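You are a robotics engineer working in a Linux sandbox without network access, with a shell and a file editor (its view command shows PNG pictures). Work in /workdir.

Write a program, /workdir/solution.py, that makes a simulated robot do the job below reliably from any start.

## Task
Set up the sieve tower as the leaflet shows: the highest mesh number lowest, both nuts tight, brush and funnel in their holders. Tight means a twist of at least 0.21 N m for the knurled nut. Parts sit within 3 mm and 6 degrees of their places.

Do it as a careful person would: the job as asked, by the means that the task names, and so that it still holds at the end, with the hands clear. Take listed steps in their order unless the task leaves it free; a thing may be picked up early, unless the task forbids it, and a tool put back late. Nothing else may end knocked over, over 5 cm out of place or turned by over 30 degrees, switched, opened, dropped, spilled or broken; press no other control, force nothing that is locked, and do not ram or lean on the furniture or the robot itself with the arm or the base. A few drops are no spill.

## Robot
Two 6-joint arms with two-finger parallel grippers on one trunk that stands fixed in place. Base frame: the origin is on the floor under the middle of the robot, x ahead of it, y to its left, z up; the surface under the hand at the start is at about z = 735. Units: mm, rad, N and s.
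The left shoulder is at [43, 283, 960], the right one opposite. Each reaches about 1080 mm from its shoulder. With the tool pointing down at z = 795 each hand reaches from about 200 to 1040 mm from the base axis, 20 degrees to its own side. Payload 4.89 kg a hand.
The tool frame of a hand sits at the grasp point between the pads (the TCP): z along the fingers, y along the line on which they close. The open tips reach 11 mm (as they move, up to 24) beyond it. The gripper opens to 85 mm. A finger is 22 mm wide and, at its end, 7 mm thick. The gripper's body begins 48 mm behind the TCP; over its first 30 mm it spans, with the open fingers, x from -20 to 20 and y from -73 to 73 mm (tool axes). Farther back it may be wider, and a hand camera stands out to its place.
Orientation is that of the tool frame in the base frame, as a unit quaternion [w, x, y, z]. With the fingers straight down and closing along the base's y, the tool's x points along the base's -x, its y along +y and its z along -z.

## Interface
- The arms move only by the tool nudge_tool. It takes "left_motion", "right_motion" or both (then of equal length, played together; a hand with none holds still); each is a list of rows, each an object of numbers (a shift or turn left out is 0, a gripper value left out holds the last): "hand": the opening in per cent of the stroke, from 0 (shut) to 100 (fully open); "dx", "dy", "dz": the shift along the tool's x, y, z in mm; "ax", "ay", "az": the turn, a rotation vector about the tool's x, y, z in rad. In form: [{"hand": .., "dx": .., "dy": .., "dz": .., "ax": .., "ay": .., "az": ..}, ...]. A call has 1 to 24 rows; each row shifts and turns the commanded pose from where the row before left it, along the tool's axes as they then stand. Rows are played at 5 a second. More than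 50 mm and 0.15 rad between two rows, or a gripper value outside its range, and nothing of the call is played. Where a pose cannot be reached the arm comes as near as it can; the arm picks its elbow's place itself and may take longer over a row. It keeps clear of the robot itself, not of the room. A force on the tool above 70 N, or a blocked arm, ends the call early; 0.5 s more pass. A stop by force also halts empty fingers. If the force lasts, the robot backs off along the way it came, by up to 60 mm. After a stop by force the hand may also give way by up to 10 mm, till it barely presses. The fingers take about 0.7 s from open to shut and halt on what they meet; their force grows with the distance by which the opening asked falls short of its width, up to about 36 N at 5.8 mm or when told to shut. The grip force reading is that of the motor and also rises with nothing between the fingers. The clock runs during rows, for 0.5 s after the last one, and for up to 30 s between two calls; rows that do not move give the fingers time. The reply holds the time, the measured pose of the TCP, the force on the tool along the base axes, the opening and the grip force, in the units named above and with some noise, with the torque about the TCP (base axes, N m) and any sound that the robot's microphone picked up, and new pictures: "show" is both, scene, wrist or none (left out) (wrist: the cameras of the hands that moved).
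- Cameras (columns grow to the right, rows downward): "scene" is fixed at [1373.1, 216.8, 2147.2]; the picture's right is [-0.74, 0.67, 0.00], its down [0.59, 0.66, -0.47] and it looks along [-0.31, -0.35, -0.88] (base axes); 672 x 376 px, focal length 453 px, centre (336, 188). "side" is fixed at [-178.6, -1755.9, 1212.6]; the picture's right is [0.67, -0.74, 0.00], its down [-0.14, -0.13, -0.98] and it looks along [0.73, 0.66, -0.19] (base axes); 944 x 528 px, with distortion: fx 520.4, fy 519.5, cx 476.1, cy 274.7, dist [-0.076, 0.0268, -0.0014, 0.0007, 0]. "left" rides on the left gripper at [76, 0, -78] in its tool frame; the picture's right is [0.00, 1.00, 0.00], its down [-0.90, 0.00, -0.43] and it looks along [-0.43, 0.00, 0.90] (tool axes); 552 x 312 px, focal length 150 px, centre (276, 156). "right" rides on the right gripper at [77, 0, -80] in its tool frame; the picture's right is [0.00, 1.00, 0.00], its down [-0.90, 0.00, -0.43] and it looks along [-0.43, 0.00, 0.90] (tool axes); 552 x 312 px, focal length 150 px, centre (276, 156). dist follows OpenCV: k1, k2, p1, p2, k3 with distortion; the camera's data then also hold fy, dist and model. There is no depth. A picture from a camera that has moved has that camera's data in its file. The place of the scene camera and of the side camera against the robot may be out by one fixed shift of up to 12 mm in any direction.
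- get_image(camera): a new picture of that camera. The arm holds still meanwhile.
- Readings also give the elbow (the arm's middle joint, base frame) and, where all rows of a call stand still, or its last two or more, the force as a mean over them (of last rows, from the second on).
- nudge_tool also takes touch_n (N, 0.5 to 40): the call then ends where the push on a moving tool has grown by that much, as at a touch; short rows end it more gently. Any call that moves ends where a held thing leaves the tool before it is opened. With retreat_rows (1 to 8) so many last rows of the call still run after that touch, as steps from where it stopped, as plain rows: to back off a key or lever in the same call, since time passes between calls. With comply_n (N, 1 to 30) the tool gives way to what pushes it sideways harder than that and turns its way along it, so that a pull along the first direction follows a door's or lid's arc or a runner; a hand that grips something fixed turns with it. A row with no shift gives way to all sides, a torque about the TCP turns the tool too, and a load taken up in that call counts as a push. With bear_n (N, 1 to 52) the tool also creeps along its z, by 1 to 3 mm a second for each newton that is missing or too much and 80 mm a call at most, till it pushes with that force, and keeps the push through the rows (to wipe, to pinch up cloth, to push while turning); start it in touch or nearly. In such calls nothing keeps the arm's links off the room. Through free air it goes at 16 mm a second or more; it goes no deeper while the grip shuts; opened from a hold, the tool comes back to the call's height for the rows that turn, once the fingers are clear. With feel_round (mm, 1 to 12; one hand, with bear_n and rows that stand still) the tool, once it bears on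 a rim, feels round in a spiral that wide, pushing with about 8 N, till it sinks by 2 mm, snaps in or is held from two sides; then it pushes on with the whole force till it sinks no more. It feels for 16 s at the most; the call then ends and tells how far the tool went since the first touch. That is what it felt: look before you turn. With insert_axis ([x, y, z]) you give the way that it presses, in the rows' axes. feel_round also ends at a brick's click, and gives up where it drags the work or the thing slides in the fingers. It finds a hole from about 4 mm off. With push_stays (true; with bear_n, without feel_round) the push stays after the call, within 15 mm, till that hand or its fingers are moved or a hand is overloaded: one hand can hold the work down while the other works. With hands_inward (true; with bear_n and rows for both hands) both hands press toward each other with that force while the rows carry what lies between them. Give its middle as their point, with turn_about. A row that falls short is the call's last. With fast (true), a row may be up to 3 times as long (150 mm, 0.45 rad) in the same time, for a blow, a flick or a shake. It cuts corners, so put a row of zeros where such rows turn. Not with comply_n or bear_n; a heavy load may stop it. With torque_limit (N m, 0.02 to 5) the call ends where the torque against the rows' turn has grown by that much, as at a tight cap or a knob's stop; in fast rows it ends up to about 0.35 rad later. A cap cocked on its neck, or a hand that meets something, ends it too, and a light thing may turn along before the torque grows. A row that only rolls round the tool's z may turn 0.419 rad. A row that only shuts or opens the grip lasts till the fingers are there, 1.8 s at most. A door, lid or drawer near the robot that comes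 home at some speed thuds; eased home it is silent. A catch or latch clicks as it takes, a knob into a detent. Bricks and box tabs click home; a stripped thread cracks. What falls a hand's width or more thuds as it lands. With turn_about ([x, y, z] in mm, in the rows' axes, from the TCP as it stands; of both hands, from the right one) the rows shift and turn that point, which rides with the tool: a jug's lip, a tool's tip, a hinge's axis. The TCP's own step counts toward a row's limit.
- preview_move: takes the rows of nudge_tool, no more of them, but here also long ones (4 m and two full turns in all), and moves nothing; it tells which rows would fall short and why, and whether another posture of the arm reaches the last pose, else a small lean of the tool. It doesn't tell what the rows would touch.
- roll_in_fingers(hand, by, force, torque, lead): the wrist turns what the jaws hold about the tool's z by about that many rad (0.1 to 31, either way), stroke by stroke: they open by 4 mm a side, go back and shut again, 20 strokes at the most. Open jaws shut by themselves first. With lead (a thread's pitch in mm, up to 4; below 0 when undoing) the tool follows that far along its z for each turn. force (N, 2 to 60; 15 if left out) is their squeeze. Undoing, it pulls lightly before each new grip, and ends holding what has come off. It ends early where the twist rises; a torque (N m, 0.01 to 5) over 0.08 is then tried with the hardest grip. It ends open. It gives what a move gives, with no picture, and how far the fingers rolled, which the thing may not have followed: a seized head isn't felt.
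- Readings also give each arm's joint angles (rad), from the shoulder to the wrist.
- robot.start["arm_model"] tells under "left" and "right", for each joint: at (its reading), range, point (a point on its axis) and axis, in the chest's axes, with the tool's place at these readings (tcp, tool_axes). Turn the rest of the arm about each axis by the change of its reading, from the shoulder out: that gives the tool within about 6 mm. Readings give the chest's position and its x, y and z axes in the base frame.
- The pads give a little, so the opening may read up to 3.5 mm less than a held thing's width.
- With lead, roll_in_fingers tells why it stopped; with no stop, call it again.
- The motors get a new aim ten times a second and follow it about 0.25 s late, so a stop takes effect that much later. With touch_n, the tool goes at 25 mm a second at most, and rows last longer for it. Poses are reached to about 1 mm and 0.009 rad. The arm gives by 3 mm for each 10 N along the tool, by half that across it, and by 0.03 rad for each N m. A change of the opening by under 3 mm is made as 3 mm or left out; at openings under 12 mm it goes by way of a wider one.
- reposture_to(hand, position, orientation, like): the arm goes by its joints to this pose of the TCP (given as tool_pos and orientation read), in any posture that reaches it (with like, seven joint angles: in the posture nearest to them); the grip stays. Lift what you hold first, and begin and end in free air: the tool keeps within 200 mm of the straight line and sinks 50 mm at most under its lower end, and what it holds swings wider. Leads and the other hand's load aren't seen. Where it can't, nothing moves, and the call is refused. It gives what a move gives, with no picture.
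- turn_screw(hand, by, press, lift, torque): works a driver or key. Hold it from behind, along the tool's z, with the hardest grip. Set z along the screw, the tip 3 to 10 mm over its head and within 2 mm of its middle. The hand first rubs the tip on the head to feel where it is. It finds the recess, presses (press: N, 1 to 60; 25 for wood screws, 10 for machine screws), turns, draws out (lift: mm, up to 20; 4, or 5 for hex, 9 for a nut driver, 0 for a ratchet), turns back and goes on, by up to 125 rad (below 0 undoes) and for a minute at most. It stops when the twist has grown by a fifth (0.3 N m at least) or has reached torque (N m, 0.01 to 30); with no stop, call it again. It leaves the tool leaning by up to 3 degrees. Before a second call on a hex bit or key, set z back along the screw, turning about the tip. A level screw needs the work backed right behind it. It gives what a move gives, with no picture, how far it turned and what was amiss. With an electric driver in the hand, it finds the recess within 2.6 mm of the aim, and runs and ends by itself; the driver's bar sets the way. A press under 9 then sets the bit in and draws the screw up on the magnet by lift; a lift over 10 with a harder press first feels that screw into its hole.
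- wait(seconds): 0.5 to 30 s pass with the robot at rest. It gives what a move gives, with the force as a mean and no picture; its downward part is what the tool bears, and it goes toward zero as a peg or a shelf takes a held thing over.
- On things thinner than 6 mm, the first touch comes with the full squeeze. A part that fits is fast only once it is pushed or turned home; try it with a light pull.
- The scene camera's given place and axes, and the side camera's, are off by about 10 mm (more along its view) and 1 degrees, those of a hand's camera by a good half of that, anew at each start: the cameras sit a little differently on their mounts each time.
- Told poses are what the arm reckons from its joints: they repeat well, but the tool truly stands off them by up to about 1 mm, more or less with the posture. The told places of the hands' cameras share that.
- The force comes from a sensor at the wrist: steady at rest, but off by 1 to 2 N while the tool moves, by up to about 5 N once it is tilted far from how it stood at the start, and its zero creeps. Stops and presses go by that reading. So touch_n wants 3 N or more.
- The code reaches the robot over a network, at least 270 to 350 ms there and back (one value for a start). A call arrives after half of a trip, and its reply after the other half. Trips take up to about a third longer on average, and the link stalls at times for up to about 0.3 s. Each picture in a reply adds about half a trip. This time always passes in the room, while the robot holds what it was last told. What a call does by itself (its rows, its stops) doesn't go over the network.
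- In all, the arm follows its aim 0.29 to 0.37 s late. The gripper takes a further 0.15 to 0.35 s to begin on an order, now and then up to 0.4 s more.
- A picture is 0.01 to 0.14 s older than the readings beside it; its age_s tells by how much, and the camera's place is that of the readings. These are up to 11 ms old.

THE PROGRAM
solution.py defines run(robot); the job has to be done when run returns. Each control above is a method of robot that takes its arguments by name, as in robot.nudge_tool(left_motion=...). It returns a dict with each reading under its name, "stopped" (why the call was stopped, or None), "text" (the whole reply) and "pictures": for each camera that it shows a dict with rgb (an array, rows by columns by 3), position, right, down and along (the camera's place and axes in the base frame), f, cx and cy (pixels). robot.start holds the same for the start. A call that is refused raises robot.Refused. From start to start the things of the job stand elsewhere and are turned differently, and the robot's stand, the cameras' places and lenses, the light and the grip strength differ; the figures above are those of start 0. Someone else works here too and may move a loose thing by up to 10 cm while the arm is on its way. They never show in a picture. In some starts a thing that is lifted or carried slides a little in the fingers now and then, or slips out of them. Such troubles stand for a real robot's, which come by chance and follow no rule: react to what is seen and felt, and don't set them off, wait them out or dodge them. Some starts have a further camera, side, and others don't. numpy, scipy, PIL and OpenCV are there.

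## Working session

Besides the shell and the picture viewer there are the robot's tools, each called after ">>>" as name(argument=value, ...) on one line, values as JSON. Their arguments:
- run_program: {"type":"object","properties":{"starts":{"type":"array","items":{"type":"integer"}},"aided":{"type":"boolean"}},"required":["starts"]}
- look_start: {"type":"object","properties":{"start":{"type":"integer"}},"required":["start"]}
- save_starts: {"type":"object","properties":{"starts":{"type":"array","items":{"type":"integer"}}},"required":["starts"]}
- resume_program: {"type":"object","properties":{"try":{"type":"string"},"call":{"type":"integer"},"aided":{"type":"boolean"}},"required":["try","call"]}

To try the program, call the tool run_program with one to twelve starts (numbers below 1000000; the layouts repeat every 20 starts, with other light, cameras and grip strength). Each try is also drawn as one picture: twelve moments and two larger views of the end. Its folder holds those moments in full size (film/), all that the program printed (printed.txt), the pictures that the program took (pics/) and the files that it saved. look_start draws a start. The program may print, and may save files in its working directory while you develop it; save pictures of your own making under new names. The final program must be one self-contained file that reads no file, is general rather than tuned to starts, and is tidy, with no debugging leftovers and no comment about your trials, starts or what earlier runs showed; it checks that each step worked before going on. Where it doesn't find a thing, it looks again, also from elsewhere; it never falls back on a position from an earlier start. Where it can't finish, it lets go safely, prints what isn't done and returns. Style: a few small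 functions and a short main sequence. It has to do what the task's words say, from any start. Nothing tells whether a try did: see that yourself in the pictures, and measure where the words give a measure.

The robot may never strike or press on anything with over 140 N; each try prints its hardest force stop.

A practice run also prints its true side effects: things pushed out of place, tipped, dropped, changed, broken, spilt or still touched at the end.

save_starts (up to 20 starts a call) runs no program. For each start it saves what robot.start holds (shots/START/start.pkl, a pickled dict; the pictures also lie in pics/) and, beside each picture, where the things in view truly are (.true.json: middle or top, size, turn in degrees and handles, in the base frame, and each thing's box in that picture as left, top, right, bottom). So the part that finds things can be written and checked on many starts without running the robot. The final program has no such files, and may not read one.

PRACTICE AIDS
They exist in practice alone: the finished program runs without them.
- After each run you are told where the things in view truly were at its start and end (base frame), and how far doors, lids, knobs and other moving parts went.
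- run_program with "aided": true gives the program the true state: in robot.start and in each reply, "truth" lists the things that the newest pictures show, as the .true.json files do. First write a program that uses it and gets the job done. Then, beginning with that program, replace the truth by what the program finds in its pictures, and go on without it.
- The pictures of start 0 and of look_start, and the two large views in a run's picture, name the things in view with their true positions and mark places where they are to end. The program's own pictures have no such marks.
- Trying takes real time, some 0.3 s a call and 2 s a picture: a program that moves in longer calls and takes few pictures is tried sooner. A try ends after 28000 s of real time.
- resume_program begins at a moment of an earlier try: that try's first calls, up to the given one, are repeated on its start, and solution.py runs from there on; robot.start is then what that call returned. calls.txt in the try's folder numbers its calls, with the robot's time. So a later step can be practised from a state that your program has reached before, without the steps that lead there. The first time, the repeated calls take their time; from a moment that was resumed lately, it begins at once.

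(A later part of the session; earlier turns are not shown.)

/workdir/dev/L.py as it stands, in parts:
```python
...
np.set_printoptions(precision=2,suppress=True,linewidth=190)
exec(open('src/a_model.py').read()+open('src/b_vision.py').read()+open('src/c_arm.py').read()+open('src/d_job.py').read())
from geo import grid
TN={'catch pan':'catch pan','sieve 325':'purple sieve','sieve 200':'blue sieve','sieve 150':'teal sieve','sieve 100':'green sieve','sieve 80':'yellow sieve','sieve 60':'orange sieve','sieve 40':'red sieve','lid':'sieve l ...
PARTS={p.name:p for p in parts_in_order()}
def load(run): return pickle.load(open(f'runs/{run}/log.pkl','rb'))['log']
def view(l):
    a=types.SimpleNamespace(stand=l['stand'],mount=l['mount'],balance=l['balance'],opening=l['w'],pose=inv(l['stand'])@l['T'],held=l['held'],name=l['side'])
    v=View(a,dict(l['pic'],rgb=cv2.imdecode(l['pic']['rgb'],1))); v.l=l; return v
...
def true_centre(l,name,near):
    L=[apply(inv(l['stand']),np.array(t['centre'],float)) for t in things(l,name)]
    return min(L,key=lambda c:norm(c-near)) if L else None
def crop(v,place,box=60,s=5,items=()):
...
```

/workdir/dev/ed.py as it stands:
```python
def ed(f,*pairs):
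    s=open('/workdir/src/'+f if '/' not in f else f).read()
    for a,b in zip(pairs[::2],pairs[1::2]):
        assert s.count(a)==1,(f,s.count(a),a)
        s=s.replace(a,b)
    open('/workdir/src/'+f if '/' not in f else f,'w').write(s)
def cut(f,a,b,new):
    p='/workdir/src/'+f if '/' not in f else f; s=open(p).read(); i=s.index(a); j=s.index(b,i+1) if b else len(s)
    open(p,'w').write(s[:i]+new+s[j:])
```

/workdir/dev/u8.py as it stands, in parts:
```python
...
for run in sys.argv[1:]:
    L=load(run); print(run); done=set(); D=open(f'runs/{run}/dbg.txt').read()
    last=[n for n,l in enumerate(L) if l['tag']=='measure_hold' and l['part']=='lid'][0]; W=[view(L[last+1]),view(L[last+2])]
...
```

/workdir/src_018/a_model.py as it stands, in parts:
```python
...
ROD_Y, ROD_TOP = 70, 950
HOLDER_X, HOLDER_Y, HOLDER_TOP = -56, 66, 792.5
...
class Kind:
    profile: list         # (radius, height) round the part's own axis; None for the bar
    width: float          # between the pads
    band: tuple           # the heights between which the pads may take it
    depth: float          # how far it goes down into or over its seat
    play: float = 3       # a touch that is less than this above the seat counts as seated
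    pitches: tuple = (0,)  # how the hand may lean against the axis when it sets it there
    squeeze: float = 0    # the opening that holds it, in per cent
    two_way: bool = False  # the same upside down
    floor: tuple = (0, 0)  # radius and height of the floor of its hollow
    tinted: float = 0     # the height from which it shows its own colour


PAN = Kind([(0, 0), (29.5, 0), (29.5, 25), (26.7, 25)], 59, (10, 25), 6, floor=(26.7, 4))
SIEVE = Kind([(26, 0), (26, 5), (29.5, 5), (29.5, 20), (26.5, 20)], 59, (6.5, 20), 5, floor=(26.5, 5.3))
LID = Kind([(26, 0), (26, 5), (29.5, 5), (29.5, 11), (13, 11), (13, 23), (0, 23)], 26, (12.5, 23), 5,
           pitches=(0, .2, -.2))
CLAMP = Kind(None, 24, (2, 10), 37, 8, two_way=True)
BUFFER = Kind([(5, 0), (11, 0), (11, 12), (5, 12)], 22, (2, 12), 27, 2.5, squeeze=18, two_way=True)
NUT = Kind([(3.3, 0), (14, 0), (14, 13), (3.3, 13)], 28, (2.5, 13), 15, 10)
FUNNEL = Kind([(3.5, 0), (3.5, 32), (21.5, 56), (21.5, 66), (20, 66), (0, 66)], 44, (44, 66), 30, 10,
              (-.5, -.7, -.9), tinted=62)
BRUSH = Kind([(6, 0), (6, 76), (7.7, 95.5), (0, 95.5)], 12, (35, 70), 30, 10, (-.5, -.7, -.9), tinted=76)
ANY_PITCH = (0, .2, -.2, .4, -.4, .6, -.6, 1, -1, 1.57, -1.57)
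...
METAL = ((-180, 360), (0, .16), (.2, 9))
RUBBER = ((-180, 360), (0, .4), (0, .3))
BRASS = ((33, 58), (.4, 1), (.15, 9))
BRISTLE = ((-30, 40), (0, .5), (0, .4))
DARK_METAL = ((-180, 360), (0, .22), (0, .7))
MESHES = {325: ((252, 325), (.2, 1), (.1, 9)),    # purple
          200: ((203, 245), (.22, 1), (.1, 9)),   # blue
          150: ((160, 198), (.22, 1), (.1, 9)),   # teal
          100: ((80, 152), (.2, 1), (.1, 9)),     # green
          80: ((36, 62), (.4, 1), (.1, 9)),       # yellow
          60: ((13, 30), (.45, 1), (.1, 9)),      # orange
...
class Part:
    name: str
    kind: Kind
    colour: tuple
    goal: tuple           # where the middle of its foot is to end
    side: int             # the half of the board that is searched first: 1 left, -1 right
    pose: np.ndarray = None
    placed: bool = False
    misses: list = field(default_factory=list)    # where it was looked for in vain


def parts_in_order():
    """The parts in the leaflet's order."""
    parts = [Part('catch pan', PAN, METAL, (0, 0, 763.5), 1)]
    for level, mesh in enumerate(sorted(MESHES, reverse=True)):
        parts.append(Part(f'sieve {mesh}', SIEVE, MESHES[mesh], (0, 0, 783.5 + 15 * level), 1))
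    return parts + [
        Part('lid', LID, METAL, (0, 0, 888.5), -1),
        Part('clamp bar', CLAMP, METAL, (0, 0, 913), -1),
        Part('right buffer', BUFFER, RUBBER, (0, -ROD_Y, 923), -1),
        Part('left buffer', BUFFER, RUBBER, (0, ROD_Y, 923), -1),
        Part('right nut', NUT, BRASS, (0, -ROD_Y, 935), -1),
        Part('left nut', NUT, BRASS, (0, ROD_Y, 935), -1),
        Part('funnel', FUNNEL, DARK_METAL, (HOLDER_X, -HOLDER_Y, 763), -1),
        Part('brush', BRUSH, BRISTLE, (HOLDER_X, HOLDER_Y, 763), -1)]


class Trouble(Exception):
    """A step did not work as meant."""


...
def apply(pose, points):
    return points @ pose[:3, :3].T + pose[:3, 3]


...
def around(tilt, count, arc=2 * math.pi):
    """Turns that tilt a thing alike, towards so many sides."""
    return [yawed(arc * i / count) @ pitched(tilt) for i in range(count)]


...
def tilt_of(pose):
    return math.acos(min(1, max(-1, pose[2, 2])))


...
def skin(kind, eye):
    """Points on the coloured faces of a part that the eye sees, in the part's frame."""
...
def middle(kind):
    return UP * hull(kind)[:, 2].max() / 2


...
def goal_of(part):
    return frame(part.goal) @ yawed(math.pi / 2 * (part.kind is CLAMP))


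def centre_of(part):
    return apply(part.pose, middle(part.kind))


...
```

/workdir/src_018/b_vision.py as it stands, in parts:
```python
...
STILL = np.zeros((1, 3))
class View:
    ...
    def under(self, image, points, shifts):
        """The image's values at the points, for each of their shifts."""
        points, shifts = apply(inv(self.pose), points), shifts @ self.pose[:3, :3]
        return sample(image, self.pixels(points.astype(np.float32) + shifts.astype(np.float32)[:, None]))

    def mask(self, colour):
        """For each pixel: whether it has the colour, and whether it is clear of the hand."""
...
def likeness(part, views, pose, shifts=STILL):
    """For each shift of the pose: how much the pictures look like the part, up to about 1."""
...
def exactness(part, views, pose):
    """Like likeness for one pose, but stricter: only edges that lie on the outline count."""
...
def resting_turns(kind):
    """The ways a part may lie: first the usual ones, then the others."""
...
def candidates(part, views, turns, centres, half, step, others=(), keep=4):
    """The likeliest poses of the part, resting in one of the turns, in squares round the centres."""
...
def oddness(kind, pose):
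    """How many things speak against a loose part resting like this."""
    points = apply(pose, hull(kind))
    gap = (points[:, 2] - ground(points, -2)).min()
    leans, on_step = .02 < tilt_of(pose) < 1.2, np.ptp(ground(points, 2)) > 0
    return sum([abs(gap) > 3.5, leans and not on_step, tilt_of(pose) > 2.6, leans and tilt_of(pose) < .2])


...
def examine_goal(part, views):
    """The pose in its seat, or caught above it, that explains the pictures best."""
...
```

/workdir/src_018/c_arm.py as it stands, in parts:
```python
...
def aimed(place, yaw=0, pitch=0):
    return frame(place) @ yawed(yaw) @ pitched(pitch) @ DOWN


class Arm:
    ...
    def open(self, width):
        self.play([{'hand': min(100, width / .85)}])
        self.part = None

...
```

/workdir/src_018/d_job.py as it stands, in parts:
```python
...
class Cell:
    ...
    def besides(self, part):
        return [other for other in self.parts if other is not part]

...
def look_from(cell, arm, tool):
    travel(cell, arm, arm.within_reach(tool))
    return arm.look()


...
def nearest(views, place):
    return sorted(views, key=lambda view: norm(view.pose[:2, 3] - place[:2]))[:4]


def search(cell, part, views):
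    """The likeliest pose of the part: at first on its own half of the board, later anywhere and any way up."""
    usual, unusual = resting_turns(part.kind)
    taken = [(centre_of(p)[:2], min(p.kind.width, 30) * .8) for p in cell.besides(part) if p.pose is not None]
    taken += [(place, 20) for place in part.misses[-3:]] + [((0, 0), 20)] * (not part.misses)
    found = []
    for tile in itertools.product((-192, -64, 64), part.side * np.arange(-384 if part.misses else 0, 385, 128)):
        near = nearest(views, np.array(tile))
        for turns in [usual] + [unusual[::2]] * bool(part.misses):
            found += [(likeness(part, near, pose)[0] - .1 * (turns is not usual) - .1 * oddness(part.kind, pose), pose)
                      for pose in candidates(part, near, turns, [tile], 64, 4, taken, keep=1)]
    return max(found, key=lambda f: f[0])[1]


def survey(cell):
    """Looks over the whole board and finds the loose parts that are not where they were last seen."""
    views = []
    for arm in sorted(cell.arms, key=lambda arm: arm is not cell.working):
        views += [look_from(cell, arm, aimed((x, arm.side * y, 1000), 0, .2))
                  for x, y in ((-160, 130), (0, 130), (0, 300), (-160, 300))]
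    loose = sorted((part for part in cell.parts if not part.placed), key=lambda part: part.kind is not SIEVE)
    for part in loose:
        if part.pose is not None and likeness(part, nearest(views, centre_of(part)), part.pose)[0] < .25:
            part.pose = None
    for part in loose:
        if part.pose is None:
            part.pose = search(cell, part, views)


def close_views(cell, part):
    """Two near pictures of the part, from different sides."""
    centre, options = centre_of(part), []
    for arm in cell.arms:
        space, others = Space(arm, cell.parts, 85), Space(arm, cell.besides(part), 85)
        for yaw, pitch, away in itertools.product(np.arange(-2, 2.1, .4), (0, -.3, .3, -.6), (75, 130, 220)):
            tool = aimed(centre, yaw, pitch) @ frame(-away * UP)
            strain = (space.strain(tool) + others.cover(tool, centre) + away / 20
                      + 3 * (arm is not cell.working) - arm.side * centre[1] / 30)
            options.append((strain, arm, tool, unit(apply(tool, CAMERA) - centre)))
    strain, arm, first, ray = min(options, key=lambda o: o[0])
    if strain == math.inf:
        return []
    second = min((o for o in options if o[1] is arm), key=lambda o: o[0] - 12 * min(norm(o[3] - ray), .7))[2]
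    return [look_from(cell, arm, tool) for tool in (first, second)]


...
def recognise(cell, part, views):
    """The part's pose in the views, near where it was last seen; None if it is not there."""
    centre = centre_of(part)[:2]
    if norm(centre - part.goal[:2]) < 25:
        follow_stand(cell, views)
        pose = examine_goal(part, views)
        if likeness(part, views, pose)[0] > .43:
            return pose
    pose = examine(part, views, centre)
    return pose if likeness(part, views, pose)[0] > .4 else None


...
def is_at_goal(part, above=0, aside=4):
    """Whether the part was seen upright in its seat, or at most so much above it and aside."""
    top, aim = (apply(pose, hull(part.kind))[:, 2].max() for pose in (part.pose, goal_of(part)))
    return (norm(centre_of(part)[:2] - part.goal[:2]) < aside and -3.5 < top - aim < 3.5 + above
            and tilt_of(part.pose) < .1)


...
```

```bash
cd /workdir && export OMP_NUM_THREADS=1 && cat > dev/t8.py <<'E'
# false likeness at the goal: the part is not there yet
exec(open('/workdir/dev/L.py').read())
import re,collections
D=collections.defaultdict(list); names=list(PARTS)
for run in sys.argv[1:]:
    L=load(run); cur=None; last={}
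    for l in open(f'runs/{run}/dbg.txt'):
        if l.startswith('=='): cur=l[3:l.index(' call')]
        m=re.search(r'located \[(\d+), (\d+)\].*GOAL',l)
        if m: last[cur]=[int(m.group(1)),int(m.group(2))]
    for a,b in zip(names,names[1:]):
        if a not in last or (a.startswith('sieve') and b.startswith('sieve') and b not in('sieve 60','sieve 40','sieve 150')): continue
        src={'left buffer':'clamp bar','right nut':'right buffer','left nut':'left buffer','funnel':'right buffer','brush':'left buffer'}.get(b,a)
        if src not in last: continue
        V=[view(L[i]) for i in last[src]]; p=PARTS[b]; pose=examine_goal(p,V); p.pose=pose
        D[b].append((round(float(likeness(p,V,pose)[0]),2),round(float(exactness(p,V,pose)),2),bool(is_at_goal(p))))
for k in D: print(k,sorted(D[k])[::-1][:5])
E
time python3 dev/t8.py 018_start{21,23,27,29,30,31,33,34,35,36,37}
```

```text
sieve 325 [(0.08, 0.55, True), (0.08, 0.53, True), (0.08, 0.52, True), (0.08, 0.51, True), (0.08, 0.51, True)]
sieve 150 [(0.09, 0.34, True), (0.09, 0.34, True), (0.08, 0.39, True), (0.08, 0.37, True), (0.08, 0.35, True)]
sieve 60 [(0.1, 0.41, True), (0.09, 0.48, True), (0.09, 0.45, True), (0.09, 0.44, True), (0.09, 0.44, True)]
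sieve 40 [(0.11, 0.44, True), (0.11, 0.35, True), (0.1, 0.43, True), (0.1, 0.39, True), (0.1, 0.38, True)]
lid [(0.41, 0.29, False), (0.38, 0.37, True), (0.36, 0.31, True), (0.33, 0.37, False), (0.33, 0.29, False)]
clamp bar [(0.2, 0.26, False), (0.18, 0.26, False), (0.17, 0.25, False), (0.16, 0.29, False), (0.16, 0.26, False)]
right buffer [(0.13, 0.42, False), (0.1, 0.34, False), (0.05, 0.28, False), (0.03, 0.27, True), (0.03, 0.25, True)]
left buffer [(0.07, 0.33, False), (0.06, 0.36, False), (0.04, 0.4, False), (0.03, 0.32, True), (0.01, 0.33, True)]
right nut [(0.03, 0.34, True), (0.03, 0.34, True), (0.03, 0.29, True), (0.03, 0.29, True), (0.02, 0.32, True)]
left nut [(0.03, 0.37, True), (0.03, 0.37, True), (0.03, 0.35, True), (0.03, 0.34, True), (0.03, 0.34, True)]
funnel [(0.2, 0.22, False), (0.19, 0.3, False), (0.19, 0.23, False), (0.18, 0.25, False), (0.18, 0.22, False)]
brush [(0.13, 0.48, True), (0.1, 0.52, True), (0.09, 0.52, True), (0.09, 0.5, True), (0.08, 0.5, True)]
real	0m31.918s
user	0m31.624s
sys	0m0.815s
```

```bash
cd /workdir && export OMP_NUM_THREADS=1 && cat > /tmp/e.py <<'E'
import sys; sys.path.insert(0,'dev')
from ed import *
ed('a_model.py',
"    tinted: float = 0     # the height from which it shows its own colour\n",
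"    tinted: float = 0     # the height from which it shows its own colour\n    sure: float = .5      # the likeness in near pictures from which it counts as seen\n",
"6, floor=(26.7, 4))","6, floor=(26.7, 4), sure=.54)",
"squeeze=18, two_way=True)","squeeze=18, two_way=True, sure=.4)",
"28, (2.5, 13), 15, 10)","28, (2.5, 13), 15, 10, sure=.42)",
"tinted=62)","tinted=62, sure=.38)",
"tinted=76)","tinted=76, sure=.35)",
"    side: int             # the half of the board that is searched first: 1 left, -1 right\n","",
)
cut('a_model.py',"    parts = [Part('catch pan'","class Trouble",'''    sieves = [Part(f'sieve {mesh}', SIEVE, MESHES[mesh], (0, 0, 783.5 + 15 * level))
              for level, mesh in enumerate(sorted(MESHES, reverse=True))]
    return [Part('catch pan', PAN, METAL, (0, 0, 763.5)), *sieves,
            Part('lid', LID, METAL, (0, 0, 888.5)),
            Part('clamp bar', CLAMP, METAL, (0, 0, 913)),
            Part('right buffer', BUFFER, RUBBER, (0, -ROD_Y, 923)),
            Part('left buffer', BUFFER, RUBBER, (0, ROD_Y, 923)),
            Part('right nut', NUT, BRASS, (0, -ROD_Y, 935)),
            Part('left nut', NUT, BRASS, (0, ROD_Y, 935)),
            Part('funnel', FUNNEL, DARK_METAL, (HOLDER_X, -HOLDER_Y, 763)),
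            Part('brush', BRUSH, BRISTLE, (HOLDER_X, HOLDER_Y, 763))]


''')
cut('d_job.py',"def search(","def close_views",'''def search(cell, part, views):
    """The likeliest pose of the part where no other one is known to be, with its score."""
    taken = [(centre_of(p)[:2], min(p.kind.width, 30) * .8) for p in cell.besides(part) if p.pose is not None]
    taken += [(place, 20) for place in [(0, 0), *part.misses[-3:]]]
    usual, unusual = resting_turns(part.kind)
    best = -math.inf, None
    for turns, handicap in ((usual, 0), (unusual[::2], .1)):
        for tile in itertools.product((-192, -64, 64), range(-384, 385, 128)) if best[0] < .65 else ():
            near = nearest(views, np.array(tile))
            pose, = candidates(part, near, turns, [tile], 64, 4, taken, keep=1)
            if all(norm(apply(pose, middle(part.kind))[:2] - place) > radius * .8 for place, radius in taken):
                score = likeness(part, near, pose)[0] - handicap - .1 * oddness(part.kind, pose)
                best = max(best, (score, pose), key=lambda found: found[0])
    return best


def share_out(cell, views):
    """Finds all loose parts in the views. Where two claim the same thing, the better match gets it."""
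    loose = [part for part in cell.parts if not part.placed]
    for part in loose:
        part.pose = None
    claims = {part: search(cell, part, views) for part in loose}
    while claims:
        part = max(claims, key=lambda part: claims[part][0])
        part.pose = claims.pop(part)[1]
        for rival, (_, pose) in claims.items():
            if norm(apply(pose, middle(rival.kind))[:2] - centre_of(part)[:2]) < min(part.kind.width, 30) * .8:
                claims[rival] = search(cell, rival, views)


def survey(cell):
    """Looks over the whole board and finds the loose parts."""
    views = []
    for arm in sorted(cell.arms, key=lambda arm: arm is not cell.working):
        views += [look_from(cell, arm, aimed((x, arm.side * y, 1000), 0, .2))
                  for x, y in ((-160, 130), (0, 130), (0, 300), (-160, 300))]
    share_out(cell, views)


''')
ed('d_job.py',"if likeness(part, views, pose)[0] > .43:","if likeness(part, views, pose)[0] > part.kind.sure:","pose)[0] > .4 else None","pose)[0] > part.kind.sure else None")
E
python3 /tmp/e.py; cat > dev/t9.py <<'E'
# offline survey on logs: every survey of each run
exec(open('/workdir/dev/L.py').read())
import re
for run in sys.argv[1:]:
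    L=load(run); idx=[i for i,l in enumerate(L) if l['tag']=='survey']
    for k in range(0,len(idx),8):
        ii=idx[k:k+8]
        if len(ii)<8: continue
        V=[view(L[i]) for i in ii]; cell=types.SimpleNamespace(parts=parts_in_order()); cell.besides=lambda p:[o for o in cell.parts if o is not p]
        cur=L[ii[0]]['part']
        if run.endswith('38') and k: continue
        for p in cell.parts:
            if not cur or p.name==cur: break
            p.placed=True; p.pose=goal_of(p)
        t=time.time(); share_out(cell,V); out=[]
        for p in cell.parts:
            if p.placed: continue
            c=centre_of(p); T=[x for x in (true_centre(L[i],p.name,c) for i in ii) if x is not None]
            e=min([norm((x-c)[:2]) for x in T],default=-1); s=likeness(p,nearest(V,c),p.pose)[0]
            if e>4 or e<0 or s<.5 or tilt_of(p.pose)>.02: out.append(f'{p.name} e{e:.0f} s{s:.2f} t{math.degrees(tilt_of(p.pose)):.0f}')
        print(run,ii[0],cur,f'{time.time()-t:.0f}s',out,flush=True)
E
(python3 dev/t9.py 018_start{38,21,23,27,29,30} > /tmp/a.txt 2>&1 &  python3 dev/t9.py 018_start{36,34,31,33,35,37} > /tmp/b.txt 2>&1 &) ; sleep 500; cat /tmp/a.txt /tmp/b.txt
```

```text
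018_start38 19  90s ['lid e4 s0.46 t0', 'funnel e2 s0.50 t0']
018_start21 19  82s ['sieve 80 e0 s0.87 t23', 'brush e1 s0.46 t0']
018_start23 19  93s ['sieve 200 e0 s0.79 t24']
018_start27 19  71s ['left nut e0 s0.55 t92']
018_start27 132 left nut 8s []
018_start29 19  65s []
018_start29 44 sieve 200 55s []
018_start36 19  117s ['catch pan e111 s0.80 t0', 'sieve 150 e194 s0.03 t0', 'lid e1 s0.71 t24']
018_start36 29 catch pan 110s ['catch pan e150 s0.81 t0', 'sieve 150 e150 s0.10 t0', 'lid e1 s0.72 t24']
018_start34 19  93s ['lid e1 s0.71 t18', 'left nut e0 s0.68 t42']
018_start34 98 right buffer 26s ['left nut e0 s0.68 t41']
018_start31 19  74s ['left nut e1 s0.63 t48']
018_start31 71 sieve 60 63s ['left nut e1 s0.64 t46']
```

```bash
cd /workdir; cat /tmp/a.txt /tmp/b.txt; pgrep -af t9.py; grep -n "def search" -A45 src/d_job.py | head -70
```

```text
018_start38 19  90s ['lid e4 s0.46 t0', 'funnel e2 s0.50 t0']
018_start21 19  82s ['sieve 80 e0 s0.87 t23', 'brush e1 s0.46 t0']
018_start23 19  93s ['sieve 200 e0 s0.79 t24']
018_start27 19  71s ['left nut e0 s0.55 t92']
018_start27 132 left nut 8s []
018_start29 19  65s []
018_start29 44 sieve 200 55s []
018_start29 78 sieve 80 47s []
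018_start30 19  83s ['sieve 80 e1 s0.80 t27']
018_start36 19  117s ['catch pan e111 s0.80 t0', 'sieve 150 e194 s0.03 t0', 'lid e1 s0.71 t24']
018_start36 29 catch pan 110s ['catch pan e150 s0.81 t0', 'sieve 150 e150 s0.10 t0', 'lid e1 s0.72 t24']
018_start34 19  93s ['lid e1 s0.71 t18', 'left nut e0 s0.68 t42']
018_start34 98 right buffer 26s ['left nut e0 s0.68 t41']
018_start31 19  74s ['left nut e1 s0.63 t48']
018_start31 71 sieve 60 63s ['left nut e1 s0.64 t46']
018_start33 19  81s ['sieve 80 e1 s0.80 t27', 'left buffer e1 s0.60 t90']
018_start33 55 sieve 100 63s ['sieve 80 e1 s0.82 t27', 'left buffer e1 s0.65 t90']
018_start35 19  79s ['sieve 80 e1 s0.86 t24']
018_start35 29 catch pan 75s ['sieve 80 e1 s0.87 t26']
018_start35 125 left nut 19s []
018_start37 19  119s ['catch pan e322 s0.84 t0', 'sieve 150 e321 s0.11 t0', 'left buffer e1 s0.62 t90']
86:def search(cell, part, views):
87-    """The likeliest pose of the part where no other one is known to be, with its score."""
88-    taken = [(centre_of(p)[:2], min(p.kind.width, 30) * .8) for p in cell.besides(part) if p.pose is not None]
89-    taken += [(place, 20) for place in [(0, 0), *part.misses[-3:]]]
90-    usual, unusual = resting_turns(part.kind)
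91-    best = -math.inf, None
92-    for turns, handicap in ((usual, 0), (unusual[::2], .1)):
93-        for tile in itertools.product((-192, -64, 64), range(-384, 385, 128)) if best[0] < .65 else ():
94-            near = nearest(views, np.array(tile))
95-            pose, = candidates(part, near, turns, [tile], 64, 4, taken, keep=1)
96-            if all(norm(apply(pose, middle(part.kind))[:2] - place) > radius * .8 for place, radius in taken):
97-                score = likeness(part, near, pose)[0] - handicap - .1 * oddness(part.kind, pose)
98-                best = max(best, (score, pose), key=lambda found: found[0])
99-    return best
100-
101-
102-def share_out(cell, views):
103-    """Finds all loose parts in the views. Where two claim the same thing, the better match gets it."""
104-    loose = [part for part in cell.parts if not part.placed]
105-    for part in loose:
106-        part.pose = None
107-    claims = {part: search(cell, part, views) for part in loose}
108-    while claims:
109-        part = max(claims, key=lambda part: claims[part][0])
110-        part.pose = claims.pop(part)[1]
111-        for rival, (_, pose) in claims.items():
112-            if norm(apply(pose, middle(rival.kind))[:2] - centre_of(part)[:2]) < min(part.kind.width, 30) * .8:
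113-                claims[rival] = search(cell, rival, views)
114-
115-
116-def survey(cell):
117-    """Looks over the whole board and finds the loose parts."""
118-    views = []
119-    for arm in sorted(cell.arms, key=lambda arm: arm is not cell.working):
120-        views += [look_from(cell, arm, aimed((x, arm.side * y, 1000), 0, .2))
121-                  for x, y in ((-160, 130), (0, 130), (0, 300), (-160, 300))]
122-    share_out(cell, views)
123-
124-
125-def close_views(cell, part):
126-    """Two near pictures of the part, from different sides."""
127-    centre, options = centre_of(part), []
128-    for arm in cell.arms:
129-        space, others = Space(arm, cell.parts, 85), Space(arm, cell.besides(part), 85)
130-        for yaw, pitch, away in itertools.product(np.arange(-2, 2.1, .4), (0, -.3, .3, -.6), (75, 130, 220)):
131-            tool = aimed(centre, yaw, pitch) @ frame(-away * UP)
```

```bash
cd /workdir && export OMP_NUM_THREADS=1 && python3 - <<'E'
exec(open('/workdir/dev/L.py').read())
rows=[]
for run in ('018_start36','018_start37','018_start21'):
    L=load(run); V=[view(L[i]) for i in range(19,27)]
    for name in ('sieve 150','catch pan'):
        c=[x for x in (true_centre(v.l,name,np.zeros(3)) for v in V) if x is not None][0]
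        near=nearest(V,c); ims=[crop(v,c,50,4) for v in near]; rows+=ims
        for pn in ('sieve 150','catch pan'):
            p=PARTS[pn]; pose=candidates(p,near,around(0,1),[c[:2]],12,4,keep=1)[0]
            col=sum(v.under(v.mask(p.colour),apply(pose,skin(p.kind,(inv(pose)@v.pose)[:3,3])),STILL).mean(1).T for v in near)
            print(run,name,'as',pn,'like %.2f ex %.2f'%(likeness(p,near,pose)[0],exactness(p,near,pose)),'col %.2f'%(col[0,0]/col[1,0]))
im=np.vstack([np.hstack(rows[i:i+8]) for i in range(0,24,8)]); cv2.imwrite('v/a.png',im[...,::-1])
E
```

```text
018_start36 sieve 150 as sieve 150 like 0.79 ex 0.53 col 0.49
018_start36 sieve 150 as catch pan like 0.81 ex 0.48 col 0.53
018_start36 catch pan as sieve 150 like 0.10 ex 0.51 col 0.00
018_start36 catch pan as catch pan like 0.69 ex 0.49 col 0.93
018_start37 sieve 150 as sieve 150 like 0.84 ex 0.65 col 0.54
018_start37 sieve 150 as catch pan like 0.84 ex 0.56 col 0.52
018_start37 catch pan as sieve 150 like 0.11 ex 0.63 col 0.00
018_start37 catch pan as catch pan like 0.77 ex 0.68 col 0.87
018_start21 sieve 150 as sieve 150 like 0.81 ex 0.56 col 0.62
018_start21 sieve 150 as catch pan like 0.64 ex 0.49 col 0.33
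018_start21 catch pan as sieve 150 like 0.11 ex 0.59 col 0.00
018_start21 catch pan as catch pan like 0.72 ex 0.67 col 0.97
```

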